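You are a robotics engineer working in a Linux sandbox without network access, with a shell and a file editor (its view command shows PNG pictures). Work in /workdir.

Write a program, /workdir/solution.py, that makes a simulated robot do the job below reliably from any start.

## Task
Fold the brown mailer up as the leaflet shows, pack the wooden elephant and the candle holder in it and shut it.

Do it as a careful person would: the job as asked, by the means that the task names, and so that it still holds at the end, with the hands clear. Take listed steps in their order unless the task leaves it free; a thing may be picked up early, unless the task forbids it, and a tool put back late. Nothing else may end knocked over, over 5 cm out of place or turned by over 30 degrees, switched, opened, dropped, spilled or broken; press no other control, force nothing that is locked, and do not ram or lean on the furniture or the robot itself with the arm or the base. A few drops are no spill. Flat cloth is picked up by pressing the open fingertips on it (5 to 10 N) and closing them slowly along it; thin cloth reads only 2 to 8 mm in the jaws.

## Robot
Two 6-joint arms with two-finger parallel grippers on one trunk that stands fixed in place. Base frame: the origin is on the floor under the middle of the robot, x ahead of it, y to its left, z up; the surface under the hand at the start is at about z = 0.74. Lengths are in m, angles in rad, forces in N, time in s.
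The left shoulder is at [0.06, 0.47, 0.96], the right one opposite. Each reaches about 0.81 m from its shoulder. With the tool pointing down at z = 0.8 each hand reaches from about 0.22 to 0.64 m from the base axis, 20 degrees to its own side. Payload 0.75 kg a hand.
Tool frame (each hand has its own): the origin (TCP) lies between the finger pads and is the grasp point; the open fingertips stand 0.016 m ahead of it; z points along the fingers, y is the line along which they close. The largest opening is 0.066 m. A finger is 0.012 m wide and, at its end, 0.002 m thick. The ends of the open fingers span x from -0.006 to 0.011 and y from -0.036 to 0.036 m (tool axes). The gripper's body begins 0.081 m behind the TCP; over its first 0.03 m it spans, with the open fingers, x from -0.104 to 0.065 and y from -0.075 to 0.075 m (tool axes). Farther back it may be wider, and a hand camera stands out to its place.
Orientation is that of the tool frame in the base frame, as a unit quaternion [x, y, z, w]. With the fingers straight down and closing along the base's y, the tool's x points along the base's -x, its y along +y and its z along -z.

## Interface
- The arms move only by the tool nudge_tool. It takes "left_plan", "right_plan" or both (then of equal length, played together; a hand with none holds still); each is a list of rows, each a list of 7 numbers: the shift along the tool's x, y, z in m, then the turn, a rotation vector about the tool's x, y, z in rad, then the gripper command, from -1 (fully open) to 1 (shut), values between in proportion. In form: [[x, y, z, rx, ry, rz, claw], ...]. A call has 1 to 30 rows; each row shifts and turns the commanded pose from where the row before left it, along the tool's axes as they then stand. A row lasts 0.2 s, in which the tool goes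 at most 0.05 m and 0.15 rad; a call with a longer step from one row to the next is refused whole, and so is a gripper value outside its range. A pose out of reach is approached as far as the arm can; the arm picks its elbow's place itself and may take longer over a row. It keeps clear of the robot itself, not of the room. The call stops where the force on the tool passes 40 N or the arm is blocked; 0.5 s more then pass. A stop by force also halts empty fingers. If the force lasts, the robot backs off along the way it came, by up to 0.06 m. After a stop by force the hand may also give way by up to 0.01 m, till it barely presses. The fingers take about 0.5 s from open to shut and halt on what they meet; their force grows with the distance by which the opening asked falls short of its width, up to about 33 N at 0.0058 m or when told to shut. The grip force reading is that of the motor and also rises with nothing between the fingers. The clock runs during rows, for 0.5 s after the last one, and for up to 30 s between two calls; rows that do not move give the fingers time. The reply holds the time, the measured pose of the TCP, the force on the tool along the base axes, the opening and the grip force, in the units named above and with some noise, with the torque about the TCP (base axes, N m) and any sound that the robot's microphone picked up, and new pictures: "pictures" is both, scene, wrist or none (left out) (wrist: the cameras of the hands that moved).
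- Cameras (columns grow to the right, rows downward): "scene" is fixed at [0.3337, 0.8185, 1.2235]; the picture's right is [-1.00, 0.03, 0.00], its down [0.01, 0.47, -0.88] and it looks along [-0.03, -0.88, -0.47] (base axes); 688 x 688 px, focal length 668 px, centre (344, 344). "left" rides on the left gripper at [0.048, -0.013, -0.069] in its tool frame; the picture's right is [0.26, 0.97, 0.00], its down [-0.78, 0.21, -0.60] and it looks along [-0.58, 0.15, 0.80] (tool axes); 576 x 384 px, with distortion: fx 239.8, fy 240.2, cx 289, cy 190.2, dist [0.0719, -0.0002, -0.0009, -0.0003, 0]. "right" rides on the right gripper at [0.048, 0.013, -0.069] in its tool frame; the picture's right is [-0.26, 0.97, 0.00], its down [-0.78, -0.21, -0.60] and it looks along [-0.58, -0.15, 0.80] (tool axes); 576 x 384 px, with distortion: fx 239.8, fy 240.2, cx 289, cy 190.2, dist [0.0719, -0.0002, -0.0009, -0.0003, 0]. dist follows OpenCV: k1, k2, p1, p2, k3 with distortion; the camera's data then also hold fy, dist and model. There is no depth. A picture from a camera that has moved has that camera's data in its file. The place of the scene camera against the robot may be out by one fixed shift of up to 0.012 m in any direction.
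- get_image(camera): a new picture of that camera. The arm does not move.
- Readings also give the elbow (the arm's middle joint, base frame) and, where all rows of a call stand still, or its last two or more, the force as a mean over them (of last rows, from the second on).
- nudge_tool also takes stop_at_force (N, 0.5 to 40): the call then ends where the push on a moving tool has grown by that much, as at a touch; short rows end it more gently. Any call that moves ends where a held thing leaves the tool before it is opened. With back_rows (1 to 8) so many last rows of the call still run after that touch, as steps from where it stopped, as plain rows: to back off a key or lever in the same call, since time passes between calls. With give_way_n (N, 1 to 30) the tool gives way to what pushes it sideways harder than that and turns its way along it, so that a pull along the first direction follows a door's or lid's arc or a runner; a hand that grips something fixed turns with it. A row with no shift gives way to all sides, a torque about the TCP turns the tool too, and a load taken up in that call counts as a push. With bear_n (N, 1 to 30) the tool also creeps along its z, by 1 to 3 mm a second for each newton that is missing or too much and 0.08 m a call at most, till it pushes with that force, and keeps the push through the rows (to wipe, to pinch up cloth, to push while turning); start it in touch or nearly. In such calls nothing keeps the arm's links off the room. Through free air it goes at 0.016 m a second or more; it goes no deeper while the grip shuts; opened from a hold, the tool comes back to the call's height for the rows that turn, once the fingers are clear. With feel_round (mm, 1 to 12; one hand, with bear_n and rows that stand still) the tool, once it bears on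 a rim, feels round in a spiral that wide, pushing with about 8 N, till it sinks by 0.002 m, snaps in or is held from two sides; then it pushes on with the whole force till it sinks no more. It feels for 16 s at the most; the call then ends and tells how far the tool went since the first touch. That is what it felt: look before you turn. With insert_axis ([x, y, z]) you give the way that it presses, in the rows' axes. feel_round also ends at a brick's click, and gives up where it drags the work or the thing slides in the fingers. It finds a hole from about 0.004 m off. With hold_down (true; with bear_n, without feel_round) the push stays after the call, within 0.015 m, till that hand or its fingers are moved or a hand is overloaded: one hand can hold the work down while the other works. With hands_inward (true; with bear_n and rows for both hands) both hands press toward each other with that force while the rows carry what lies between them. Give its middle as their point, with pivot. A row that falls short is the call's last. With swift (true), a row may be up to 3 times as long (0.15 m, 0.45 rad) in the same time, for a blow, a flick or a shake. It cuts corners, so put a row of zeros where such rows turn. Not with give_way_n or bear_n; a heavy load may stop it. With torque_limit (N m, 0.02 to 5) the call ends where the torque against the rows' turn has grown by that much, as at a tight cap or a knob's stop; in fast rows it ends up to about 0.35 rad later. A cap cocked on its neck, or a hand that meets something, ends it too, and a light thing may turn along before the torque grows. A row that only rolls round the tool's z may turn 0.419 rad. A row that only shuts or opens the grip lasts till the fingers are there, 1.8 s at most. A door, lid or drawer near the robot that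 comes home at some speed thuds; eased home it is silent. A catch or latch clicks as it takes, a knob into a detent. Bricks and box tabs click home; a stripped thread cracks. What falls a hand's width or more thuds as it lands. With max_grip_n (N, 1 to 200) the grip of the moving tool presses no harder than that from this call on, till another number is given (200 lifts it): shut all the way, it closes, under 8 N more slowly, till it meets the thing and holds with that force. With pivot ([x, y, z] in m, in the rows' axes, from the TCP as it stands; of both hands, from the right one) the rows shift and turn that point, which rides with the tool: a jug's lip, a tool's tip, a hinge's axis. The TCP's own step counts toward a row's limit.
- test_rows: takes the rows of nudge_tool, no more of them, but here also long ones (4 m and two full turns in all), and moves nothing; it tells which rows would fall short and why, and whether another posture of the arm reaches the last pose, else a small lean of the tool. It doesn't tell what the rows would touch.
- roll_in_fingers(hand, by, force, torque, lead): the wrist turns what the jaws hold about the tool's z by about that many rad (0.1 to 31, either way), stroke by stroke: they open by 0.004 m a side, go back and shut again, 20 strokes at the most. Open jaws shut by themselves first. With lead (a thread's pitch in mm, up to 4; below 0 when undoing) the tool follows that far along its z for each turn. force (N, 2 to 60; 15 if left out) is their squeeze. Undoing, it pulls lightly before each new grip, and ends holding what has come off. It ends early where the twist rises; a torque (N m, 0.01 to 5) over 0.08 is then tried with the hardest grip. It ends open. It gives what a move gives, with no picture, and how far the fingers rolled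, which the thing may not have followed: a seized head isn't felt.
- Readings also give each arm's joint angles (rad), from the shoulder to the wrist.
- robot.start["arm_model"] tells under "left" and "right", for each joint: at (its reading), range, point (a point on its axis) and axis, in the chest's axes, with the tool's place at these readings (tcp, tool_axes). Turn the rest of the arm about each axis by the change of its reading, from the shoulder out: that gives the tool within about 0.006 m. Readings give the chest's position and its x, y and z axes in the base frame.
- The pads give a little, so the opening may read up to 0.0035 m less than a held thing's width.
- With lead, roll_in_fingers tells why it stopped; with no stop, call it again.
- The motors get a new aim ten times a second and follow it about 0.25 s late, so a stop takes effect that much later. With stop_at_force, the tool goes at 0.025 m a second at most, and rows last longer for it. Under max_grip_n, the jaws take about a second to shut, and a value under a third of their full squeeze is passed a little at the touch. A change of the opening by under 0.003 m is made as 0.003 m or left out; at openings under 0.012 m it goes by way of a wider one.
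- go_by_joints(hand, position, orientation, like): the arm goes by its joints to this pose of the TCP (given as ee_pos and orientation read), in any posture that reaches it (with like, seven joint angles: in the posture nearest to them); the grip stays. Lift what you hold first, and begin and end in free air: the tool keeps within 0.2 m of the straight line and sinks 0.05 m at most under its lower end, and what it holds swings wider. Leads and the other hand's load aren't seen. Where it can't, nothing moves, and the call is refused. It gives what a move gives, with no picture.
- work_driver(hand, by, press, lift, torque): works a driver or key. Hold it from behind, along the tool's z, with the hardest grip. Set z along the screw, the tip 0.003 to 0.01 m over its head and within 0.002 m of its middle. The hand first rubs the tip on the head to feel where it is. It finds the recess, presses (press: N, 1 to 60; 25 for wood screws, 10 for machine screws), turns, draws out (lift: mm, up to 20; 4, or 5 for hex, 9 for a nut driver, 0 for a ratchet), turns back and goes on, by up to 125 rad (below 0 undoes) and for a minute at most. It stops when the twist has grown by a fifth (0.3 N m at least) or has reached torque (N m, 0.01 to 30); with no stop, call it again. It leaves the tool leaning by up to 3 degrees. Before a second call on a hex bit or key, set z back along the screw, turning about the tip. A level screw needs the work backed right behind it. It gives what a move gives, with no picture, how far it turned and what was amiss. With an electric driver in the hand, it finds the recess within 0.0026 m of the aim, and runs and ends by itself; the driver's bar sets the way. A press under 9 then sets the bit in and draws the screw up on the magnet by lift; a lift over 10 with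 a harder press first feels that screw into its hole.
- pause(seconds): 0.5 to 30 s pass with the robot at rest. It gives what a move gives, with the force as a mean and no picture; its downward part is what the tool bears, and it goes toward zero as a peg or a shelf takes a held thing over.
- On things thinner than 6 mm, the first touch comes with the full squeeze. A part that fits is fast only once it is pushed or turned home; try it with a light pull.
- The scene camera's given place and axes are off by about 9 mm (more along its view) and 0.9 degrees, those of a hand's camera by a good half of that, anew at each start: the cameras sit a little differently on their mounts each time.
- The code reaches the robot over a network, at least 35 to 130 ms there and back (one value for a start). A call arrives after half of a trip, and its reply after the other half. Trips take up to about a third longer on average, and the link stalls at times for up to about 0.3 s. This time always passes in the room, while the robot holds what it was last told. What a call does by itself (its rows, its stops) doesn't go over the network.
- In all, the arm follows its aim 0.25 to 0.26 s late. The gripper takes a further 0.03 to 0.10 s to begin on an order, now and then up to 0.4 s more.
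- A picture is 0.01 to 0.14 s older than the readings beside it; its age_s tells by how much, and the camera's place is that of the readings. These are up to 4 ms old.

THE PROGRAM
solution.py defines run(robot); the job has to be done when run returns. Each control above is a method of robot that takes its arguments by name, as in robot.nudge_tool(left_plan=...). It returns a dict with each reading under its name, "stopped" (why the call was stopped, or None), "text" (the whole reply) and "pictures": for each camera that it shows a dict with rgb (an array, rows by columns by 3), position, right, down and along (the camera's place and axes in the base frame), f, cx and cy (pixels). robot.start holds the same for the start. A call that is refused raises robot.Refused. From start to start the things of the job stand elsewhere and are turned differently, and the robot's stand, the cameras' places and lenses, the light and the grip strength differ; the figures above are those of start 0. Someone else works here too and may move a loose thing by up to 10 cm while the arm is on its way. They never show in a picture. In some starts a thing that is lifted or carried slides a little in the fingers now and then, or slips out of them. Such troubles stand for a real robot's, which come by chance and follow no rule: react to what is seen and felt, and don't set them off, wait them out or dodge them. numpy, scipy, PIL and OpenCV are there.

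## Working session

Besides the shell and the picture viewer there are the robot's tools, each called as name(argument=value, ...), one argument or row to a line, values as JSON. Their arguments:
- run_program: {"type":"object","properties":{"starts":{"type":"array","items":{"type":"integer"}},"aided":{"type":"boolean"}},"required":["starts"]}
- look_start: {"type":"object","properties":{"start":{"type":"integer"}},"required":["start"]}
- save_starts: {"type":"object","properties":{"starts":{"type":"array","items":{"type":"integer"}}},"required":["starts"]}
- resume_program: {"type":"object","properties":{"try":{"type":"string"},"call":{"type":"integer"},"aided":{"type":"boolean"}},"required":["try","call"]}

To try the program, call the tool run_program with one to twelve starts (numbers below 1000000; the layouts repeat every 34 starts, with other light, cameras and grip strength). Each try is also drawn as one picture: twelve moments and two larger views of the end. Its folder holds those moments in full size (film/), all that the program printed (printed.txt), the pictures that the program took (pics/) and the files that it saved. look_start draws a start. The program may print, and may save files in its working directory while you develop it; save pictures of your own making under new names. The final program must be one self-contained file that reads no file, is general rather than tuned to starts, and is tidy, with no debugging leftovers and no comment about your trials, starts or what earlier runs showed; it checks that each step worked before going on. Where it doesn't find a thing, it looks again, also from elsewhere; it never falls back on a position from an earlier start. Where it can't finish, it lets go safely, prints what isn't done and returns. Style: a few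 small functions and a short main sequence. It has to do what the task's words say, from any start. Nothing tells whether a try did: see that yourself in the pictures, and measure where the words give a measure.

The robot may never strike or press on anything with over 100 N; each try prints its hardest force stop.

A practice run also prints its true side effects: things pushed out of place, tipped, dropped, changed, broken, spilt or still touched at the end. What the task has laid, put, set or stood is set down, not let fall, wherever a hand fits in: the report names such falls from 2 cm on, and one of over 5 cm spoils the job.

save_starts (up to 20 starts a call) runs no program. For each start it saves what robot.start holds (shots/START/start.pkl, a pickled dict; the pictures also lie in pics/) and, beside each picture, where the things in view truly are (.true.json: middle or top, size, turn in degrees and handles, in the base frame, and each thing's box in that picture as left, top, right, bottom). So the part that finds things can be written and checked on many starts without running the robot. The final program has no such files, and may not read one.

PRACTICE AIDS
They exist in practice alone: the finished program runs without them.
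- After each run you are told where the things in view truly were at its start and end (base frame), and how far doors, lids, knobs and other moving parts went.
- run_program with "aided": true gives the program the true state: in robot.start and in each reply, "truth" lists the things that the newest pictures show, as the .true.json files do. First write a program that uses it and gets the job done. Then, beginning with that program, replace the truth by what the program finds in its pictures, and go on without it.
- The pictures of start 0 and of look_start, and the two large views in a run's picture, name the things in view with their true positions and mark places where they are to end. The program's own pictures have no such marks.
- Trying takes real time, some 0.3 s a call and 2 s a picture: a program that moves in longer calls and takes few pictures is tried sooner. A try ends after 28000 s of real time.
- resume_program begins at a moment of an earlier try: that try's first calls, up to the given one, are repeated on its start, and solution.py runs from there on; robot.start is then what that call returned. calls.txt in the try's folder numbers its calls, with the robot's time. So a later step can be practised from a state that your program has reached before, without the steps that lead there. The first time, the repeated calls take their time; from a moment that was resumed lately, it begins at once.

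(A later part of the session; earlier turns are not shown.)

```bash
cd /workdir; cp final_089.py solution.py; cat src/a_rig.py
```

```text
"""Fold the mailer, pack the elephant and the candle holder, and shut it.

Places on the mailer are in its own frame, in mm: the origin lies under the middle of its floor, u points to the
lid, v to the left, w up. Hinge angles are in degrees from flat. A side is 1 (left) or -1 (right); every move is
written for the left hand and mirrored for the right.
"""
import re
from collections import namedtuple
from contextlib import contextmanager, suppress
from copy import copy
from statistics import median_low

import cv2
import numpy as np
from scipy.ndimage import map_coordinates
from scipy.spatial import ConvexHull
from scipy.spatial.transform import Rotation

LEFT, RIGHT = 1, -1
NAME = {LEFT: 'left', RIGHT: 'right'}
TABLE, PLATFORM_EDGE = 0.74, 0.175
UP = np.array([0, 0, 1.])
OPEN = 66
rad = np.radians


class Blocked(Exception):
    """A move was stopped, or lies out of reach."""


class Unfinished(Exception):
    """A step of the job has failed for good."""


# ---------------------------------------------------------------- geometry

def cos(degrees):
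    return np.cos(rad(degrees))


def sin(degrees):
    return np.sin(rad(degrees))


def ry(a):
    c, s = np.cos(a), np.sin(a)
    return np.array([[c, 0, s], [0, 1, 0], [-s, 0, c]])


def rz(a):
    c, s = np.cos(a), np.sin(a)
    return np.array([[c, -s, 0], [s, c, 0], [0, 0, 1]])


def turn_by(vector):
    return cv2.Rodrigues(np.asarray(vector, float))[0]


def turn_of(R):
    return Rotation.from_matrix(R).as_rotvec()


def wrap(a):
    return (a + np.pi) % (2 * np.pi) - np.pi


def lean(heading, tilt, roll=0):
    """The tool pointing down, its tip swung by tilt toward the heading; at roll 0 the jaws close across that."""
    return rz(rad(heading)) @ ry(np.pi - rad(tilt)) @ rz(rad(roll))


# ---------------------------------------------------------------- the arms

UPPER_ARM, ELBOW_BEND, FOREARM, HAND = 0.30585, 0.196, 0.3, 0.2
JOINT_RANGE = np.array([[-3.054, 3.054], [-1.815, 1.221], [0.035, 3.106],
                        [-3.054, 3.054], [-1.832, 2.199], [-3.054, 3.054]])
JOINT_STIFFNESS = np.array([100, 265, 265, 40, 70, 25.])
PARKED = np.array([0.55, -0.3, 1.95])
HAND_CORNERS = np.array([(x, y * side, z) for x, y, z in ((-115, 22, -125), (-22, 77, -95), (30, 77, -95))
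                         for side in NAME]) / 1000

Way = namedtuple('Way', 'p R gap push')  # tool place (m), tool axes, opening (mm), force to exert (N)


def shoulder(side):
    return np.array([0.06, 0.47 * side, 0.96])


def chain(side, q):
    """Tool place, tool axes, and a point and an axis of each joint."""
    turret = rz(-side * q[0])
    elbow = shoulder(side) + turret @ ry(q[1] + ELBOW_BEND) @ UP * UPPER_ARM
    forearm = turret @ ry(q[1] + q[2])
    wrist = elbow + forearm @ UP * FOREARM
    fork = forearm @ rz(-side * q[3])
    R = fork @ ry(q[4]) @ rz(-side * q[5])
    points = [shoulder(side), shoulder(side), elbow, elbow, wrist, wrist]
    axes = [-side * UP, turret[:, 1], turret[:, 1], -side * forearm[:, 2], fork[:, 1], -side * R[:, 2]]
    return wrist + R @ UP * HAND, R, np.array(points), np.array(axes)


def tool_pose(side, q):
    return chain(side, q)[:2]


def true_pose(side, q, seat):
    """The tool's pose on an arm whose shoulder is shifted and turned by seat."""
    (p, R), Q = tool_pose(side, q), turn_by(seat[3:])
    return shoulder(side) + seat[:3] + Q @ (p - shoulder(side)), Q @ R


def jacobian(side, q):
    p, _, points, axes = chain(side, q)
    return np.c_[np.cross(axes, p - points), axes].T


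def postures(side, p, R):
    """Both sets of joint angles for a tool pose: the wrist bent one way, and the other."""
    w = p - R[:, 2] * HAND - shoulder(side)
    c = (w @ w - UPPER_ARM ** 2 - FOREARM ** 2) / (2 * UPPER_ARM * FOREARM)
    if abs(c) > 1:
        raise Blocked('out of reach')
    bend, heading = np.arccos(c), np.arctan2(w[1], w[0])
    upper = np.arctan2(np.hypot(w[0], w[1]), w[2]) - np.arctan2(FOREARM * np.sin(bend), UPPER_ARM + FOREARM * c)
    arm = [-side * heading, upper - ELBOW_BEND, bend + ELBOW_BEND]
    M = (rz(heading) @ ry(upper + bend)).T @ R
    a, b = -side * np.arctan2(M[1, 2], M[0, 2]), -side * np.arctan2(M[2, 1], -M[2, 0])
    pitch = np.arccos(np.clip(M[2, 2], -1, 1))
    return np.r_[arm, a, pitch, b], np.r_[arm, wrap(a + np.pi), -pitch, wrap(b + np.pi)]


def follow(side, p, R, start):
    """Joint angles for a pose, near those given; the lean gives a little where the wrist is stretched straight."""
    exact = min(postures(side, p, R), key=lambda q: np.abs(q - start).sum())
    if abs(exact[4]) > 0.3 and abs(exact[3] - start[3]) < 0.6:
        return exact
    q, weight = np.r_[exact[:3], start[3:]], np.array([50, 50, 50, 1, 1, 1.])
    for _ in range(25):
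        at, axes = tool_pose(side, q)
        J = jacobian(side, q) * weight[:, None]
        A, b = J.T @ J + 1e-3 * np.eye(6), J.T @ (np.r_[p - at, turn_of(R @ axes.T)] * weight)
        stay = max(0, 0.3 - abs(q[4])) ** 2
        A[3, 3] += stay
        b[3] += stay * (start[3] - q[3])
        change = np.linalg.solve(A, b)
        size = np.abs(change).max()
        if size < 1e-5:
            break
        q = q + change * min(1, 0.4 / size)
    return q


def posture(side, p, R, bend):
    """Joint angles for a pose, with the wrist bent as asked (1, -1) or else as little turned as can be."""
    both = postures(side, p, R)
    if bend:
        return both[bend < 0]
    q = min(both, key=lambda q: abs(q[3]) + 0.7 * abs(q[5]))
    if abs(q[4]) > 0.3:
        return q
    return follow(side, p, R, np.r_[q[:3], 0, q[4] * np.cos(q[3]), wrap(q[3] + q[5])])


def joint_lead(q):
    """How far each joint's command has to lead it, against weight and friction, running down and running up."""
    _, R, _, axes = chain(RIGHT, q)
    hang = np.cross(UP, R[:, 2])
    fore = 3.7 * np.sin(q[1] + q[2])
    upper = 5.2 * np.sin(q[1] + ELBOW_BEND) + fore
    sag = np.array([0, 3.7 * upper, 1.8 * fore, 5.5 * hang @ axes[3], 5 * hang @ axes[4], 0])
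    rub = np.array([2.8, 3 * abs(upper), 2.4 * abs(fore), 3.2, 3.5, 3.2])
    return (-sag - rub) / 1000, (rub - sag) / 1000


class Arm:
    """Where one arm is meant to be, and the commands that bring its soft joints there."""

    def __init__(self, side, reply):
        self.side, self.name = side, NAME[side]
        self.offset = np.zeros(6)  # true joint angles less the read ones
        self.seat = np.zeros(6)    # shift and turn of the shoulder on the trunk
        self.mount = np.zeros(6)   # shift and turn of the camera on the hand
        self.tints = []            # the table's redness in each picture of that camera
        self.gap = OPEN
        self.settle(reply)

    def read_pose(self, reply):
        return np.array(reply[self.name + '_ee_pos']), Rotation.from_quat(reply[self.name + '_orientation']).as_matrix()

    def read_joints(self, reply):
        return follow(self.side, *self.read_pose(reply), np.delete(reply[self.name + '_joint angles'], 2))

    def rebase(self, reply):
        """After a stop, the robot counts its rows from the pose that it reads."""
        q = self.read_joints(reply)
        self.told = self.read_pose(reply)
        p, R = tool_pose(self.side, q + np.mean(joint_lead(q), 0))
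        self.bias = p - self.told[0], R @ self.told[1].T

    def settle(self, reply):
        """Take the arm's present place for its aim."""
        self.rebase(reply)
        self.q = self.read_joints(reply) + self.offset
        self.lead = np.mean(joint_lead(self.q), 0)
        self.way = self.here()

    def here(self):
        return Way(*true_pose(self.side, self.q, self.seat), self.gap, np.zeros(3))

    def unseated(self, p, R):
        """A true pose as the arm would have it if its shoulder sat where it should."""
        Q = turn_by(-self.seat[3:])
        return shoulder(self.side) + Q @ (p - self.seat[:3] - shoulder(self.side)), Q @ R

    def posture(self, way, bend):
        return posture(self.side, *self.unseated(way.p, way.R), bend)

    def errors(self):
        return np.r_[self.offset, self.seat, self.mount]

    def recalibrate(self, errors):
        self.q = self.q + errors[:6] - self.offset
        self.offset, self.seat, self.mount = errors.reshape(3, 6)
        self.way = self.here()

    def command(self, q, push):
        """The joint command that brings the arm on to q and makes it push."""
        low, high = joint_lead(q)
        run = q - self.q
        self.lead = self.lead + np.clip(np.where(run > 0, high, low) - self.lead, -8 * abs(run), 8 * abs(run))
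        self.q = q
        return q - self.offset + self.lead + jacobian(self.side, q)[:3].T @ push / JOINT_STIFFNESS

    def aim(self):
        return (*tool_pose(self.side, self.command(self.q, self.way.push)), self.gap)

    def rows_needed(self, way, step, turn):
        far, round_ = np.linalg.norm(way.p - self.way.p), np.linalg.norm(turn_of(self.way.R.T @ way.R))
        return int(np.ceil(max(1, far * 1000 / step, round_ / turn) - 1e-6))

    def aims(self, way, count):
        """The commanded poses along a straight line to the way."""
        old, aims = self.way, []
        turn = turn_of(old.R.T @ way.R)
        for t in np.arange(1, count + 1) / count:
            q = follow(self.side, *self.unseated(old.p + t * (way.p - old.p), old.R @ turn_by(t * turn)), self.q)
            beyond = q - np.clip(q, *(JOINT_RANGE + [0.025, -0.025]).T + self.offset)
            if np.any(np.abs(beyond) > [0, 0, 0, 0, 0, 0.15]):  # the tool may do with a little less roll
                raise Blocked(f'a joint of the {self.name} arm is at its end')
            command = self.command(q - beyond, old.push + t * (way.push - old.push))
            aims.append((*tool_pose(self.side, command), old.gap + t * (way.gap - old.gap)))
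        self.way = way
        return aims

    def row(self, p, R, gap):
        at, axes = self.told
        shift, turn = axes.T @ (p - self.bias[0] - at), turn_of(axes.T @ self.bias[1].T @ R)
        share = min(1, 0.0495 / (np.linalg.norm(shift) + 1e-9), 0.149 / (np.linalg.norm(turn) + 1e-9))
        self.told, self.gap = (at + axes @ shift * share, axes @ turn_by(turn * share)), gap
        return [*(shift * share).tolist(), *(turn * share).tolist(), float(np.clip(1 - 2 * gap / OPEN, -1, 1))]


class Rig:
    """Both arms, and what is known of the mailer: its pose (x, y, yaw) and its hinge angles."""

    def __init__(self, robot):
        self.robot, self.reply = robot, robot.start
        self.arm = {side: Arm(side, robot.start) for side in NAME}
        self.box, self.fold = np.zeros(3), dict.fromkeys(list(PANELS)[1:], 0.)
        self.locked = {}  # the hinges that latched walls hold fast
        self.shots = []   # the newest pictures of it
        self.holder = 0   # the side whose hand holds the front wall
        self.clicks = 0   # clicks heard

    def call(self, tool, **arguments):
        reply = getattr(self.robot, tool)(**arguments)
        self.reply = {**self.reply, **reply}
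        self.clicks += sum(line.count('click') for line in re.findall('heard:.*', reply['text']))
        return reply.get('stopped') or ''

    def wait(self, seconds):
        self.call('pause', seconds=seconds)

    def opening(self, side):
        return self.reply[NAME[side] + '_grip_width'] * 1000

    def lag(self, side):
        """How far (mm) the tool has stayed from its aim, along u, v and w."""
        arm = self.arm[side]
        miss = true_pose(side, arm.read_joints(self.reply) + arm.offset, arm.seat)[0] - arm.way.p
        return 1000 * miss @ rz(self.box[2]) * [1, side, 1]

    def way(self, side, at, R, gap=0, finger=0, push=(0, 0, 0), tip=(2, 0, 16)):
        """The way that puts the tool's tip, or that of one finger (1, -1), at a place on the mailer."""
        mirror = np.diag([1, side, 1])
        frame = rz(self.box[2]) @ mirror
        tcp = np.array(at, float) - R @ (np.array(tip, float) + [0, finger * gap / 2, 0])
        origin = np.r_[self.box[:2], TABLE]
        return Way(origin + frame @ tcp / 1000, frame @ R @ mirror, gap, frame @ np.array(push, float))

    def shifted(self, side, way, by, gap=None, push=(0, 0, 0)):
        frame = rz(self.box[2]) @ np.diag([1, side, 1])
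        return Way(way.p + frame @ by / 1000, way.R, way.gap if gap is None else gap, frame @ push)

    def go(self, side, *ways, **options):
        self.move({side: ways}, **options)

    def braced(self, side, *ways, **options):
        """Push along the ways while the other hand, which holds the mailer, pushes back."""
        hold = self.arm[-side].way
        back = [hold._replace(push=hold.push * UP - 0.7 * way.push * [1, 1, 0]) for way in ways]
        self.move({side: ways, -side: back}, **options)

    def move(self, ways, step=30, turn=0.1, hold=1, **options):
        """Lead each hand through its ways, at most step (mm) and turn (rad) a row, and rest for hold rows."""
        aims = {side: [] for side in ways}
        arms = {side: copy(arm) for side, arm in self.arm.items()}
        for targets in zip(*ways.values()):
            count = max(arms[side].rows_needed(way, step, turn) for side, way in zip(ways, targets))
            for side, way in zip(ways, targets):
                aims[side] += arms[side].aims(way, count)
        self.arm = arms
        self.play({side: poses + poses[-1:] * hold for side, poses in aims.items()}, **options)

    def play(self, aims, **options):
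        while any(aims.values()):
            left = len(next(iter(aims.values())))
            plans = {NAME[s] + '_plan': [self.arm[s].row(*aim) for aim in poses[:30]] for s, poses in aims.items()}
            why, done = self.call('nudge_tool', **plans, **options), 30
            if 'left the tool' in why:
                row = re.search(r'row (\d+)', why)
                done = int(row.group(1)) - 1 if row else done
                for side, arm in self.arm.items():
                    aims.setdefault(side, [arm.aim()] * left)
                    arm.rebase(self.reply)
            elif why:
                self.halt(why)
            aims = {side: poses[done:] for side, poses in aims.items()}

    def halt(self, why):
        for arm in self.arm.values():
            arm.settle(self.reply)
        raise Blocked(why)

    def jump(self, side, q, splits=3):
        """Go by the joints, through free air."""
        arm = self.arm[side]
        before = arm.q, arm.lead
        command = arm.command(q, np.zeros(3))
        p, R = tool_pose(side, command)
        try:
            why = self.call('go_by_joints', hand=arm.name, position=p.tolist(), like=np.insert(command, 2, 0).tolist(),
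                            orientation=Rotation.from_matrix(R).as_quat().tolist())
        except self.robot.Refused as refusal:
            arm.q, arm.lead = before
            if not splits:
                raise Blocked(str(refusal))
            self.jump(side, (arm.q + q) / 2, splits - 1)
            return self.jump(side, q, splits - 1)
        arm.told, arm.bias = (p, R), (np.zeros(3), np.eye(3))
        arm.way = arm.here()
        if why:
            self.halt(why)

    def park(self, *sides):
        for side in sides:
            if np.abs(self.arm[side].q[:3] - PARKED).max() > 0.06:
                self.jump(side, np.r_[PARKED, self.arm[side].q[3:]])

    def travel(self, side, way, bend=0):
        """Go to a way over the parking place, where the wrist has room to turn."""
        q = self.arm[side].posture(way, bend)
        self.park(side)
        if np.abs(q[3:] - self.arm[side].q[3:]).max() > 0.3:
            self.jump(side, np.r_[PARKED, q[3:]])
        self.jump(side, q)
        self.grip(side, way.gap, hold=1)

    def grip(self, side, gap, hold=4, **options):
        if gap != self.arm[side].gap or options:
            self.go(side, self.arm[side].way._replace(gap=gap), hold=hold, **options)
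```

```bash
cd /workdir; sed -n 1,360p src/d_steps.py
```

```text
# ---------------------------------------------------------------- holding the mailer

def down(force):
    return 0, 0, -force


def bear_down(g, sides, way, force):
    """Bring hands down along way(side, w, force), feel at what height the card stops them, and press on it there."""
    descent = (50, 0), (20, 0), (10, 0), (5, 0), (2, 0), (0, 2), (0, 5)
    g.move({side: [way(side, *at) for at in descent] for side in sides}, hold=3)
    met = {side: g.lag(side)[2] for side in sides}
    if max(met.values()) > 12:
        raise Blocked('something is in the way of the fingers')
    g.move({side: [way(side, met[side] + 6 * (1 - t), force * t) for t in (0.5, 0.7, 0.85, 1)] for side in sides})
    return met


@contextmanager
def pinned(g, side, u, v, R, force, gap=0, slant=0, height=3):
    """Keep the card pressed to the table with the finger tips, which come in at a slant if need be."""
    def way(_, w, force=0):
        return g.way(side, (u, v + slant * max(0, w - 8) / 77, height + w), R, gap, push=down(force))

    g.travel(side, way(side, 85))
    met = bear_down(g, [side], way, force)[side]
    yield
    g.go(side, *[way(side, w) for w in (met, met + 8, 30, 85)])
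    g.park(side)


def drag(g, goal, spots):
    """Press each hand on its spot (u, v and lean), and drag the blank under them to that pose."""
    def way(side, w, force=0):
        u, v, R = spots[side]
        return g.way(side, (u, v, 3 + w), rz(-side * g.box[2]) @ R, push=down(force))

    for side in spots:
        g.travel(side, way(side, 85))
    met = bear_down(g, spots, way, 11)
    start, run, ways = g.box, goal - g.box, {side: [g.arm[side].way] for side in spots}
    count = int(np.ceil(max(np.linalg.norm(run[:2]) / 0.008, abs(run[2]) / 0.05, 1)))
    for t in np.arange(1, count + 1) / count:
        g.box = start + run * t
        for side, steps in ways.items():
            step = way(side, met[side], 11)
            pull = step.p - steps[-1].p
            steps.append(step._replace(push=step.push + 6 * pull / max(0.002, np.linalg.norm(pull))))
    g.move(ways)
    g.move({side: [way(side, w, 4), way(side, w), way(side, w + 6), way(side, 85)] for side, w in met.items()})
    g.park(*spots)


def back_stage(g):
    """0 while the back wall lies flat, 1 while it leans, 2 once it stands."""
    return np.searchsorted([15, 60], g.fold[BACK])


def draw_out(g):
    """Drag the mailer out from under the robot's platform, with one hand in its middle."""
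    u, tilt = ((110, 5), (45, 5), (-5, -8))[back_stage(g)]
    drag(g, g.box + [0.06, 0, 0], {LEFT if g.box[1] > 0 else RIGHT: (u, 0, lean(-180, tilt))})


def slide(g, x):
    """Drag the blank toward x by spots that its walls leave free, as far as these stay clear of the platform."""
    def u_at(side, ahead):
        return (1000 * (ahead - g.box[0]) + v * side * np.sin(g.box[2])) / np.cos(g.box[2])

    least, most, v, tilt = ((40, 100, 118, 14), (35, 35, 120, 14), (-5, 20, 190, 35))[back_stage(g)]
    us = {side: min(np.clip(u_at(side, 0.3), least, most), u_at(side, 0.41)) for side in NAME}
    if any(u < u_at(side, 0.26) for side, u in us.items()):
        return draw_out(g)
    goal = [max(x, 0.275 - min(us.values()) / 1000), 0, 0]
    drag(g, goal, {side: (u, v, lean(-90, tilt)) for side, u in us.items()})


def lies_at(g, x, slack=1):
    return np.all(np.abs(g.box - [x, 0, 0]) < slack * np.array([0.01, 0.015, 0.08]))


def place(g, x):
    """See to it that the blank lies square at x before the robot."""
    ensure(g, 'slide the blank into place', lambda: lies_at(g, x), lambda: slide(g, x))


def take_front(g, side, v, w, x):
    """Take the front wall in one hand, stand it upright, bring the mailer to x and press it on the table there."""
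    def way(w, gap=0, u=-59, force=0):
        return g.way(side, (u, v, w), lean(-90, 8, 180), gap, push=down(force))

    let_go(g)
    slope, reach = np.clip(g.fold[FRONT], 35, 90), w - 6
    gap, u, back = (26, -59, 25) if slope > 80 else (OPEN, -59 - (61 + reach) / 2 * cos(slope), 0)
    ensure(g, 'draw the mailer out', lambda: way(w, gap, u).p[0] - gap / 2000 > 0.205, lambda: draw_out(g))
    g.travel(side, way(110, gap, u - back))
    if slope > 80:
        g.go(side, way(70, gap, u), way(w, gap, u))
        g.go(side, way(w, 0, -60), step=5, hold=5)
    else:  # a leaning wall comes square in the jaws if they lift it a little and then shut softly
        g.go(side, way(70, gap, u), way(reach * sin(slope), gap, u))
        g.go(side, way(reach * sin(slope), (61 - reach) * cos(slope) + 7, u), hold=3)
        g.go(side, way(w, 14, -72), step=3, hold=2)
        g.go(side, way(w + 4, 14, -72), step=3)
        g.grip(side, 0, hold=7, max_grip_n=9)
        g.grip(side, 0, hold=3, max_grip_n=200)
    g.holder, g.fold[FRONT] = side, 90
    if not 1 < g.opening(side) < 8:
        raise Blocked('the front wall is not in the fingers')
    g.box = np.array([x, 0, 0])
    g.go(side, way(w + 4 * (slope < 80)), way(w), way(w - 4), way(w - 8), step=10, turn=0.05, hold=2)
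    met = w - 8 + g.lag(side)[2]  # the wall may have crept between the fingers
    g.go(side, way(met + 2, force=6), way(met, force=9))
    look(g, {FRONT: 88})


def hold_front(g, side, v=60, w=30, x=0.385):
    """See to it that this hand holds the front wall square in its jaws, with the mailer at x."""
    for _ in range(3):
        if g.holder == side and lies_at(g, x, 3) and g.opening(side) < 3.3:
            return
        if side * g.box[2] > 0.2:  # this wrist does not turn so far
            take_front(g, -side, v, w, x)
        take_front(g, side, v, w, x)


def let_go(g):
    side = g.holder
    if side:
        held, latched = g.arm[side].way, bool(g.locked)
        gap, back = (23, 0) if latched else (OPEN, -13)
        ways = [((0, 0, 0), 0), ((back / 2, 0, 0), min(gap, 33)), ((back, 0, 0), gap), ((back, 0, 0), gap),
                ((back, 0, 0), gap), ((back, 0, 50), gap), ((-25, 0, 90), gap)]
        g.go(side, *[g.shifted(side, held, by, gap) for by, gap in ways])
        g.park(side)
        g.holder = 0
        look(g, {FRONT: 90 if latched else 53})


def centre(g, x, slack):
    """Free both hands, with the mailer standing near x before the robot."""
    let_go(g)
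    if not lies_at(g, x, slack):
        hold_front(g, LEFT if g.box[2] < 0 else RIGHT, 28, 25, x)
        let_go(g)


def withdraw(g):
    """Bring both hands out of whatever they are in, the working one first."""
    for side in sorted(NAME, key=lambda s: s == g.holder):
        if np.abs(g.arm[side].q[:3] - PARKED).max() > 0.06:
            way = g.arm[side].way._replace(push=np.zeros(3))
            opened = way._replace(gap=min(OPEN, max(way.gap, g.opening(side)) + 10))
            clear = opened._replace(p=way.p - 0.08 * way.R[:, 2])
            for ways in ((way, opened, opened, opened), (clear,), (clear._replace(p=clear.p + 0.04 * UP),)):
                with suppress(Blocked):
                    g.go(side, *ways, step=15, max_grip_n=200)
            with suppress(Blocked):
                g.park(side)
    g.holder = 0


# ---------------------------------------------------------------- front and back walls

def prise(g, u, hinge, width, top, force):
    """Lift a flat flap on the left by its edge, with the pad of one finger, till it stays a little raised."""
    def way(r, w, push=(0, 0, 0)):
        return g.way(LEFT, (u, hinge + r, w), lean(-90, 8, -90), OPEN, 1, push)

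    def arc(a):
        r = width - np.interp(a, [15, 50], [1, 3])
        along, across = np.array([0, cos(a), sin(a)]), np.array([0, -sin(a), cos(a)])
        push = 1.5 * min(a / 25, 1) * across - force * np.interp(a, [20, 45], [1, 0.7]) * along
        return way(r * cos(a), r * sin(a), push)

    g.travel(LEFT, way(width + 15, 70))
    g.braced(LEFT, *[way(width + 10, w) for w in (20, 8, 0)], way(width + 6, -1, down(2)), way(width + 2, -1, down(2)),
             *[way(width - 1, -1, (0, -f, -3)) for f in (2, force / 2, force)])
    g.braced(LEFT, *map(arc, np.r_[np.arange(0, 24, 1.5), np.linspace(25, top, (top - 22) // 3)]))
    g.braced(LEFT, way(width + 12, width * sin(top)), way(width + 15, 80))
    g.park(LEFT)


def prise_wing(g):
    place(g, 0.255)
    with pinned(g, RIGHT, 185, 50, lean(-90, 35), 18):
        prise(g, 190, 82, 51, 45, 8.5)


def prise_ear(g):
    place(g, 0.378)
    with pinned(g, RIGHT, -18, 16, lean(-99, 11, 82), 17, slant=20):
        prise(g, -88, 90, 54, 50, 7)


def under_lid(g, angle, v, tilt, lift=0, gap=OPEN, r=121):
    """The left hand astride the lid's edge, one finger behind it, with the back wall at that angle."""
    Q = ry(-rad(angle))
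    return g.way(LEFT, [59, 0, 0] + Q @ [r, v, lift], Q @ lean(-90, tilt, -90), gap, 1)


def raise_back(g):
    """Slip a finger under the raised wing and the lid, and swing the back wall up by them."""
    def arc(v, *angles):
        return [under_lid(g, a, v, np.interp(a, [0, 10, 30, 50, 90], [60, 68, 88, 100, 110])) for a in angles]

    if g.fold[BACK] < 8:
        ensure_fold(g, 'lift a wing', lambda: prise_wing(g), 12, {part(LEFT, WING): 20})
    place(g, 0.255)
    with pinned(g, RIGHT, -28, 40, lean(-180, 2), 17):
        g.travel(LEFT, under_lid(g, 0, 160, 60, 80), -1)
        entry = (160, 50), (152, 12), (148, 4), (135, 3), (105, 3)
        g.go(LEFT, *[under_lid(g, 0, v, 60, w) for v, w in entry], under_lid(g, 1, 92, 60, 1), step=12)
        g.go(LEFT, *arc(92, 3, 6, 10, 15, 20, 30, 40, 48, 35, 20, 12), *arc(70, 12, *range(20, 91, 10), 97))
        g.wait(5)
        g.go(LEFT, *arc(70, 85, 70, 55, 45), under_lid(g, 45, 210, 95))
        g.park(LEFT)


def crease_back(g):
    """Bend the back wall far over, so that it springs back to upright."""
    def way(a, v=66, off=4):
        r, heading, tilt, roll = (np.interp(a, [45, 90, 150], x) for x in
                                  ((115, 95, 58), (-105, -128, -130), (80, 80, 45), (-22, 0, -35)))
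        return g.way(LEFT, on_panel({BACK: a}, BACK, (59 + r, v, -off)), lean(heading, tilt, roll))

    place(g, 0.315)
    start = g.fold[BACK]
    with pinned(g, RIGHT, -10, 155, lean(-90, 42), 19, OPEN):
        g.travel(LEFT, way(start, 190, 20), -1)
        g.go(LEFT, way(start, 66, 20), *map(way, np.arange(170, start, -10)[::-1]))
        g.wait(6)
        g.go(LEFT, *map(way, range(150, 74, -15)), way(75, 190))
        g.park(LEFT)


def raise_front(g):
    """Lift the front wall a little by its raised ear, then get a finger under it and swing it up."""
    def by_ear(a, v, w, gap=44):
        Q = ry(rad(a))
        return g.way(LEFT, [-59, 0, 1.5] + Q @ [-38, v, w], Q @ lean(-90, 47, -90) @ ry(rad(-0.3 * a)), gap, 1)

    def under(a, v=78, lift=0):
        R = lean(*(np.interp(a, [10, 60], x) for x in ((-90, -63), (57, 60), (-90, -71))))
        return g.way(LEFT, (-59 - 46 * cos(a) - 6 * sin(a), v, 1 + 46 * sin(a) + lift), R, OPEN, 1)

    if g.fold[FRONT] < 12:
        ensure_fold(g, 'lift an ear', lambda: prise_ear(g), 12, {part(LEFT, FRONT_EAR): 22})
    place(g, 0.378)
    with pinned(g, RIGHT, -18, 16, lean(-99, 11, 82), 17, slant=20):
        g.travel(LEFT, by_ear(0, 170, 70), -1)
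        if g.fold[FRONT] < 12:
            g.go(LEFT, by_ear(0, 165, 12), by_ear(0, 155, 3), by_ear(0, 125, 3), by_ear(0, 110, 5), step=12)
            g.go(LEFT, *[by_ear(0, 101, 9, gap) for gap in (44, 36, 28, 20, 12, 4, 0)], hold=3)
            g.go(LEFT, *[by_ear(a, 101, 9, 0) for a in range(4, 41, 4)])
            g.wait(2)
            g.go(LEFT, *[by_ear(a, 101, 9, 0) for a in (35, 28, 22)], by_ear(20, 103, 6, 20), by_ear(20, 150, 35, 30))
        g.go(LEFT, under(0, 165, 20), under(0, 150, 7), under(0, 105, 6), under(0, 90, 5), under(0, 78, 5), step=12)
        g.go(LEFT, *map(under, (10, 18, *range(25, 106, 10))))
        g.wait(4)
        g.go(LEFT, *map(under, (90, 70, 55, 45)), under(45, 170, 30))
        g.park(LEFT)


# ---------------------------------------------------------------- ears and side walls

def fold_ear(g, side, kind):
    """Bend an ear far in with the shut fingers, so that it springs back to square."""
    hold_front(g, -side)
    if kind == BACK_EAR:
        wall, u, bend, top, sweep, give = BACK, 87, -1, 165, (-45, 158), 15
        stance = (-112, -60), (45, 55), (150, 91)
    else:
        wall, u, bend, top, sweep, give = FRONT, -81, 1, 148, (-18, 158), 0
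        stance = (-68, -103), (50, 51), (-27, -119)
    ear = part(LEFT, kind)

    def way(a, r=38):
        fold = {wall: g.fold[wall] - np.interp(a, [95, 150], [0, give]), ear: a}
        return g.way(side, on_panel(fold, ear, (u, 90 + r, -4)), lean(*(np.interp(a, sweep, x) for x in stance)))

    start = np.clip(g.fold[part(side, kind)], -26, 0) - 19
    g.travel(side, g.shifted(side, way(start, 80), (0, 0, 60)), bend)
    g.go(side, way(start, 50), way(start), *map(way, np.r_[0:101:10, np.linspace(110, top, 5)]))
    g.wait(5)
    g.go(side, *map(way, (140, 120, 100, 85, 70)), g.shifted(side, way(70), (0, 70, 60)))
    g.park(side)


def square_back(g):
    """Push the back wall upright again, and pinch the raised wing flat."""
    def way(a, v=72, lift=0, gap=OPEN):
        return under_lid(g, a, v, np.interp(a, [50, 90], [90, 112]), lift, gap)

    hold_front(g, RIGHT)
    start = g.fold[BACK]
    g.travel(LEFT, way(start, 190, -10), -1)
    g.go(LEFT, way(start, 72, -10), *map(way, np.linspace(start + 5, 96, 3)))
    g.go(LEFT, *[way(96, 86, -2, gap) for gap in (66, 50, 35, 20, 8, 0)], hold=8)
    g.go(LEFT, way(92, 86, -2, 20), way(88, 86, -2, 50), way(84, 86, -6), under_lid(g, 84, 210, 92, -30))
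    g.park(LEFT)


def nudge_back(g):
    """Push the lid from behind till the back wall is upright: while that leans, its ears hold a side wall up."""
    def way(a, v=70):
        return under_lid(g, a, v, 98, r=150)

    start = min(g.fold[BACK], 87) - 13
    g.travel(LEFT, way(start, 190), -1)
    g.go(LEFT, way(start), way(84), way(90), way(95), step=10, hold=5)
    g.go(LEFT, way(78), way(78, 190))
    g.park(LEFT)


def beside(g, side, v, w, tilt, gap=OPEN, swing=0, u=-10, push=(0, 0, 0)):
    """The outer finger's tip at (v, w), the jaws across the side wall and swung aside from the lid."""
    return g.way(side, (u, v, w), lean(-90, tilt, -90) @ ry(-rad(swing)), gap, 1, push)


def raise_side(g, side):
    """Lift the mailer to get a finger under the side strip, swing that up, and crease it at the wall's top."""
    def up(a):
        return beside(g, side, 93.3 + 102 * cos(a) + 2 * sin(a), 1 + 102 * sin(a), np.interp(a, [0, 50], [57, 70]))

    def over(a):
        return beside(g, side, 94 - 38 * sin(a), 66 + 38 * cos(a), np.interp(a, [0, 115], [70, 40]),
                      swing=np.interp(a, [40, 110], [0, 20]))

    hold_front(g, -side)
    held = g.arm[-side].way
    g.travel(side, beside(g, side, 250, 60, 57))
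    g.go(-side, g.shifted(-side, held, (0, 0, 22)))
    g.go(side, *[beside(g, side, v, w, 57) for v, w in ((245, 14), (235, 6), (215, 5), (195, 5))], step=12)
    g.go(-side, g.shifted(-side, held, (0, 0, 0)), held, step=8)
    g.go(side, *map(up, (4, 8, 12, 20, 30, 45, 60, 70, 80, 90)))
    g.go(side, *map(over, (30, 50, 70, 85, 100)), step=8)
    g.wait(4)
    g.go(side, *[beside(g, side, *at) for at in ((70, 100, 60), (120, 110, 65), (185, 80, 70), (215, 90, 70))])
    g.park(side)


def roll_side(g, side):
    """Roll the inner wall over the ears between both fingers, pinch it home and draw its tabs into their slots."""
    def jaws(outer, inner, u=7, swing=28, push=(0, 0, 0)):
        dv, dw = np.subtract(inner, outer)
        return beside(g, side, *outer, np.degrees(np.arctan2(dw, -dv)), min(OPEN, np.hypot(dv, dw)), swing, u, push)

    def on_ridge(w, force=0):
        return g.way(side, (0, 90, w), lean(-90, 68, -90), push=down(force), tip=(2, 9.5, -3))

    roll = (((97, 40), (75, 96)), ((97, 40), (60, 90)), ((97, 38), (50, 72)), ((97, 30), (43, 52)),
            ((96, 18), (44, 32)), ((96, 11), (52, 18)), ((96, 8), (60, 10)))
    hold_front(g, -side)
    if BACK not in g.locked:
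        nudge_back(g)
    g.travel(side, beside(g, side, 215, 90, 70))
    g.go(side, jaws((185, 40), (163, 96), -10, 0), jaws((160, 40), (138, 96), -10, 0))
    g.go(side, *[jaws(*tips, np.interp(i, [3, 6], [-10, 7]), np.interp(i, [1.4, 4.2], [0, 28]))
```

```bash
cd /workdir; sed -n 360,701p src/d_steps.py
```

```text
    g.go(side, *[jaws(*tips, np.interp(i, [3, 6], [-10, 7]), np.interp(i, [1.4, 4.2], [0, 28]))
                 for i, tips in enumerate(roll)], step=10, turn=0.06)
    g.go(side, *[jaws((96, 10), (v, 10), push=(0, (v - 60) * 0.3, 0)) for v in (68, 74, 80)], step=5)
    pinch = jaws((95, 10), (84, 10))._replace(gap=0)
    g.go(side, pinch, hold=5)
    g.go(side, pinch, hold=5, max_grip_n=7)
    g.go(side, *[g.shifted(side, pinch, (0, 0, -d), push=down(2 * d)) for d in (1, 2, 3, 4)], hold=3)
    g.go(side, pinch._replace(gap=23), hold=4)
    g.go(side, g.shifted(side, pinch, (-35, 0, 72), 23), on_ridge(95), on_ridge(72), max_grip_n=200)
    g.go(side, on_ridge(65, 5), on_ridge(65, 10), on_ridge(65, 15), on_ridge(65, 18), hold=2)
    g.go(side, on_ridge(65), on_ridge(110))
    g.park(side)


# ---------------------------------------------------------------- the things to pack

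def over_spot(spot, w, heading, gap, tilt=-10, force=0):
    """The finger tips w over a place on the table, the jaws across the heading."""
    R = lean(heading, tilt)
    return Way(np.r_[spot, TABLE + w / 1000] - R @ [0.002, 0, 0.016], R, gap, -force * UP)


def lower(g, side, *ways):
    g.go(side, *ways)
    if np.linalg.norm(g.lag(side)) > 7:
        raise Blocked('something is in the way')


def drag_thing(g, side, spot, goal, heading, tilt):
    def way(at, w, force=0):
        return over_spot(at, w, heading * side, 10, tilt, force)

    g.travel(side, way(spot, 130))
    lower(g, side, way(spot, 40), way(spot, 24))
    g.go(side, way(spot, 14, 2), way(spot, 14, 4), way(goal, 14, 4), step=7)
    g.go(side, way(goal, 22), way(goal, 130))
    g.park(side)


def meets_platform(spot, heading):
    """Whether the hand's body would come too near the robot's platform in gripping a thing there."""
    way = over_spot(spot, 0, heading, OPEN)
    return (way.p + HAND_CORNERS @ way.R.T)[:, 0].min() < PLATFORM_EDGE + 0.02


def make_room(g, side, spot, heading):
    """Drag the thing out under the finger tips if the platform or the box leaves the hand no room; gives its place."""
    goal = spot
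    if meets_platform(spot - [0.005, 0], heading):
        goal = np.array([0.33, spot[1]])
        drag_thing(g, side, spot, goal, -155, 8)
    elif g.locked and abs(spot[1]) < 0.27:
        goal = np.array([spot[0], 0.32 * side])
        drag_thing(g, side, spot, goal, -180, -10)
    return goal


def pick(g, thing, spot, axis):
    """Look at the thing from just above until it lies as last seen, and grip it; gives the hand, place and heading."""
    def along(near):
        return near + long * ((axis - near + 90) % 180 - 90)

    side, long = LEFT if spot[1] > 0 else RIGHT, thing.size[0] > thing.size[1]
    heading = along(-40 * side)
    spot = make_room(g, side, spot, heading)
    g.travel(side, over_spot(spot, 90, heading, OPEN))
    for _ in range(5):
        heading = along(heading)
        g.go(side, over_spot(spot, 90, heading, OPEN), hold=2)
        seen = sight(shoot(g, side), thing)
        if seen is None or meets_platform(seen[0], heading):
            raise Blocked(f'the {thing.name} is no longer there')
        moved, (spot, axis) = np.linalg.norm(seen[0] - spot), seen
        if moved < 0.004 and (not long or abs(sin(axis - heading)) < 0.12):
            break
    lower(g, side, *[over_spot(spot, w, heading, OPEN) for w in (30, 20, 14, 9, 4)])
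    g.grip(side, 0, hold=5, max_grip_n=15)
    if not thing.grip[0] < g.opening(side) < thing.grip[1]:
        raise Blocked(f'the {thing.name} is not in the fingers')
    return side, spot, heading


def set_down(g, side, spot, heading):
    g.go(side, over_spot(spot, 12, heading, 0), over_spot(spot, 4, heading, 0), step=15)
    g.grip(side, OPEN, max_grip_n=200)
    g.go(side, over_spot(spot, 90, heading, OPEN))
    g.park(side)


def set_aside(g, thing, seen):
    """Carry the thing, just off the table, out of the way of the folding."""
    side, spot, heading = pick(g, thing, *seen)
    g.go(side, over_spot(spot, 12, heading, 0))
    set_down(g, side, np.array([0.33, 0.45 * side]), heading)


def pack(g, thing):
    """Carry the thing, low as long as may be, to its place in the mailer; take it back if that is not free."""
    def way(u, w, gap=0, v=None):
        return g.way(side, (u, v or side * thing.berth, w), lean(-180, -10), gap)

    centre(g, 0.385, 2)
    seen = search(g, thing)
    if is_inside(g, seen[0]):
        return
    side, spot, heading = pick(g, thing, *seen)
    loose, square = g.opening(side) + 8, np.degrees(g.box[2]) - 180 * side
    clear = g.way(side, (-25, 300, 0), np.eye(3)).p[:2]  # the hand has turned before it comes nearer than this
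    path = [over_spot(spot + (clear - spot) * t, 25, heading + (square - heading) * t, 0) for t in np.linspace(0, 1, 4)]
    path += [way(-25, 30, v=220), way(-25, 85, v=170)]
    g.go(side, *path)
    if g.opening(side) < 10:
        raise Blocked(f'the {thing.name} has slipped out')
    try:
        lower(g, side, way(-10, 85), way(-5, 70), way(-3, 48))
        lower(g, side, way(0, 20), way(0, 13), way(0, 7))
    except Blocked:
        g.go(side, way(-10, 85), *path[::-1])
        set_down(g, side, spot, heading)
        raise
    g.grip(side, loose, max_grip_n=200)
    g.go(side, way(-8, 60, loose), way(-25, 120, loose))
    g.park(side)


# ---------------------------------------------------------------- the lid

def fold_wing(g, side):
    """Push a wing in, low down where the lid does not give, and nip it against the lid."""
    def jaws(u, v, gap, push=(0, 0, 0)):
        return g.way(side, (u, v, 95), lean(-90, 78), gap, -1, push)

    def arc(a):
        u, force = 59 - 28 * sin(a) + 2.5 * cos(a), np.interp(a, [0, 20, 80, 110], [0, 4, 3, 0])
        return jaws(u, 82 + 28 * cos(a) + 2.5 * sin(a), np.interp(a, [30, 70], [0, 1]) * max(0, 72 - u),
                    (-force * cos(a), -force * sin(a), 0))

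    hold_front(g, -side, 28, 25, 0.36)
    g.travel(side, jaws(78, 180, 0), -1)
    g.go(side, arc(-35), arc(0))
    g.braced(side, *map(arc, (10, 20, *range(30, 121, 15))), jaws(34, 54, 38), step=6)
    g.go(side, jaws(47, 54, 14), step=3, hold=3)
    g.wait(5)
    g.go(side, jaws(34, 56, 36), jaws(32, 90, 38), jaws(32, 160, 38))
    g.park(side)


def fold_tuck(g):
    """Pinch the tuck flap and bend it. It is left short of square, so that it will press on the front wall."""
    def way(a, gap=0, back=0):
        Q, t = folded({BACK: 90, LID: g.fold[LID], TUCK: a})[TUCK]
        along = -np.array([cos(55), sin(55), 0])
        R = np.column_stack([np.cross(-UP, along), -UP, along])
        return g.way(LEFT, Q @ ([248.6, 45, 0] - along * back) + t, Q @ R, gap)

    hold_front(g, RIGHT, 28, 25, 0.36)
    start = g.fold[TUCK]
    g.travel(LEFT, way(start, 43, 70), -1)
    g.go(LEFT, way(start, 43, 20), way(start, 43))
    g.grip(LEFT, 0)
    g.go(LEFT, *map(way, np.linspace(start, 115, 10)[1:]))
    g.wait(2)
    g.go(LEFT, way(105), way(90), way(70), way(66, 26), way(66, 26), way(66, 26, 70))
    g.park(LEFT)


def reopen(g):
    """Swing a lid that has missed back up, from under its tuck flap."""
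    def way(a, v=55, off=5):
        return g.way(LEFT, on_panel({**g.fold, LID: a}, TUCK, (260, v, off)), lean(-90, 75))

    start = g.fold[LID]
    with pinned(g, RIGHT, -20, 90, lean(-90, 55), 8, height=63):
        g.travel(LEFT, way(start, 170, 12), -1)
        g.go(LEFT, way(start, 55, 12), *map(way, np.linspace(start, -28, 9)))
        g.wait(5)
        g.go(LEFT, way(-10), way(10), way(25), way(25, 170))
        g.park(LEFT)
    look(g, {LID: 10, TUCK: 55})


def shut(g):
    """Bring the lid down with one finger while the other holds the tuck flap in; tells if it was felt to go home."""
    def on_lid(lid, back, tilt, gap, force=0, shift=(0, 0, 0)):
        at = on_panel({BACK: 90, LID: lid}, LID, (234.6 - back, 22, -1.5)) + shift
        return g.way(LEFT, at, ry(-rad(tilt)) @ lean(-90, 30), gap, 1, down(force), (8.5, 0, 16))

    def astride(lid, tuck, back, ahead, force=5, spare=0, off=0):
        fold = {BACK: 90, LID: lid, TUCK: tuck}
        span = on_panel(fold, LID, (234.6 - back, 0, -1.5)) - on_panel(fold, TUCK, (234.6 + ahead, 0, -1.5))
        tilt, gap = np.degrees(np.arctan2(span[2], span[0])), np.linalg.norm(span)
        shift = span / gap * spare / 2 + ([0, 0.6, 0] - ry(-rad(tilt)) @ lean(-90, 30)[:, 2]) * off
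        return on_lid(lid, back, tilt, min(OPEN, gap + spare), force, shift)

    if g.fold[LID] < 30:
        centre(g, 0.36, 0.7)
    let_go(g)
    if g.fold[LID] > 30 and g.fold[LID] + g.fold[TUCK] < 155:
        reopen(g)
    start = g.fold[LID]
    if start < 55:
        path = [(15, 103, 32, 42), (30, 115, 42, 40), (45, 126, 44, 37), (55, 128, 44, 35, 4)]
        first = (start, 90, np.interp(start, [0, 30], [24, 42]), 42)
        g.travel(LEFT, astride(*first, 0, 16, 65), 1)
        g.go(LEFT, astride(*first, 0, 16, 40), astride(*first, 3, 16), astride(*first, 3))
        g.go(LEFT, *[astride(*at) for at in path if at[0] > start], step=8)
        g.go(LEFT, astride(64, 127, 44, 35, 4), astride(68, 122, 44, 28, 4), astride(72, 113, 44, 22, 4), step=4)
        g.go(LEFT, on_lid(74, 44, 11, 52, 4), on_lid(76, 44, 10, OPEN, 5), step=2)
    else:
        g.travel(LEFT, on_lid(start, 44, 10, OPEN, shift=70 * UP), 1)
        g.go(LEFT, on_lid(start, 44, 10, OPEN))
    g.go(LEFT, on_lid(82, 44, 10, OPEN, 8), on_lid(90, 44, 10, OPEN, 10), step=8)
    g.wait(6)
    home = g.lag(LEFT)[2] < 2
    g.go(LEFT, on_lid(90, 44, 10, OPEN), on_lid(90, 44, 10, OPEN, shift=70 * UP))
    g.park(LEFT)
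    g.wait(3)
    return home


# ---------------------------------------------------------------- the job

def ensure(g, what, done, action, expected=None):
    """Do the action, and look whether the hinges have moved as expected, until it has worked."""
    for _ in range(5):
        if done():
            return
        try:
            action()
        except Blocked as trouble:
            print(f'{what}: {trouble}')
            withdraw(g)
        look(g, expected)
    if not done():
        raise Unfinished(what)


def ensure_fold(g, what, action, least, expected):
    hinge = next(iter(expected))
    ensure(g, what, lambda: g.fold[hinge] >= least, action, expected)


def clear_table(g):
    def aside():
        seen[:] = search(g, thing)
        return abs(seen[0][1]) > 0.39

    seen = []
    for thing in THINGS:
        ensure(g, f'set the {thing.name} aside', aside, lambda: set_aside(g, thing, seen))


def raise_front_and_back(g):
    ensure_fold(g, 'raise the back wall', lambda: raise_back(g), 35, {BACK: 47, part(LEFT, WING): 20})
    ensure_fold(g, 'crease the back wall', lambda: crease_back(g), 78,
                {BACK: 88, part(LEFT, BACK_EAR): -22, part(RIGHT, BACK_EAR): -22})
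    ensure_fold(g, 'raise the front wall', lambda: raise_front(g), 42, {FRONT: 53, part(LEFT, FRONT_EAR): 25})


def turn_ear_in(g, side, kind):
    ear = part(side, kind)
    ensure_fold(g, f'fold the {ear} in', lambda: fold_ear(g, side, kind), 78, {ear: 92, BACK: 70})


def fold_ears(g):
    for side in RIGHT, LEFT:
        for kind in BACK_EAR, FRONT_EAR:
            turn_ear_in(g, side, kind)
    ensure_fold(g, 'stand the back wall upright', lambda: square_back(g), 84, {BACK: 88, part(LEFT, WING): 0})


def fold_side(g, side):
    """A side wall is done once it has been pressed home, both its tabs have clicked and it stays upright."""
    def lift():
        hold_front(g, -side)
        if g.fold[outer] < 15:  # an ear that has sprung out again would hold the wall down
            fit_expected(g, g.box, g.fold, {part(side, FRONT_EAR): 85})
            turn_ear_in(g, side, FRONT_EAR)
        raise_side(g, side)

    def latch():
        nonlocal pressed
        roll_side(g, side)
        pressed = True

    outer, top, inner = (part(side, kind) for kind in (OUTER, TOP, INNER))
    clicks, pressed = g.clicks, False
    ensure_fold(g, f'raise the {outer}', lift, 35, {outer: 50, top: 55})
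    ensure(g, f'latch the {inner}', lambda: pressed and g.clicks >= clicks + 2 and g.fold[outer] > 70,
           latch, {outer: 90, top: 87, inner: 93})
    g.locked.update({FRONT: 89.5, BACK: 89.5, outer: 89.5, top: 88, inner: 92,
                     part(side, FRONT_EAR): 90, part(side, BACK_EAR): 90})
    g.fold.update(g.locked)


def fold_sides(g):
    for side in NAME:
        fold_side(g, side)


def pack_things(g):
    for thing in THINGS:
        g.shots = []
        ensure(g, f'pack the {thing.name}', lambda: is_packed(g, thing), lambda: pack(g, thing))


def fold_lid_flaps(g):
    ensure_fold(g, 'fold the right wing', lambda: fold_wing(g, RIGHT), 82, {part(RIGHT, WING): 90})
    ensure_fold(g, 'fold the tuck flap', lambda: fold_tuck(g), 50, {TUCK: 62, LID: 0})
    ensure_fold(g, 'fold the left wing', lambda: fold_wing(g, LEFT), 82, {part(LEFT, WING): 90})


def close_lid(g):
    """The lid is shut once it has been felt to go home and is seen to stay down."""
    def press():
        nonlocal home
        home = shut(g)

    home = False
    ensure(g, 'shut the lid', lambda: home and g.fold[LID] > 82, press, {LID: 90, TUCK: 88})


STAGES = (('find the mailer', survey),
          ('clear the table', clear_table),
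          ('raise the front and back walls', raise_front_and_back),
          ('fold the ears in', fold_ears),
          ('fold the side walls', fold_sides),
          ('pack the things', pack_things),
          ('fold the flaps of the lid', fold_lid_flaps),
          ('shut the lid', close_lid))


def run(robot):
    g = Rig(robot)
    for i, (_, stage) in enumerate(STAGES):
        try:
            stage(g)
        except (Unfinished, Blocked, robot.Refused) as trouble:
            withdraw(g)
            print(f'Stopped ({trouble}). Not done:', '; '.join(what for what, _ in STAGES[i:]))
            return
    print('The mailer is folded, packed and shut.')
```

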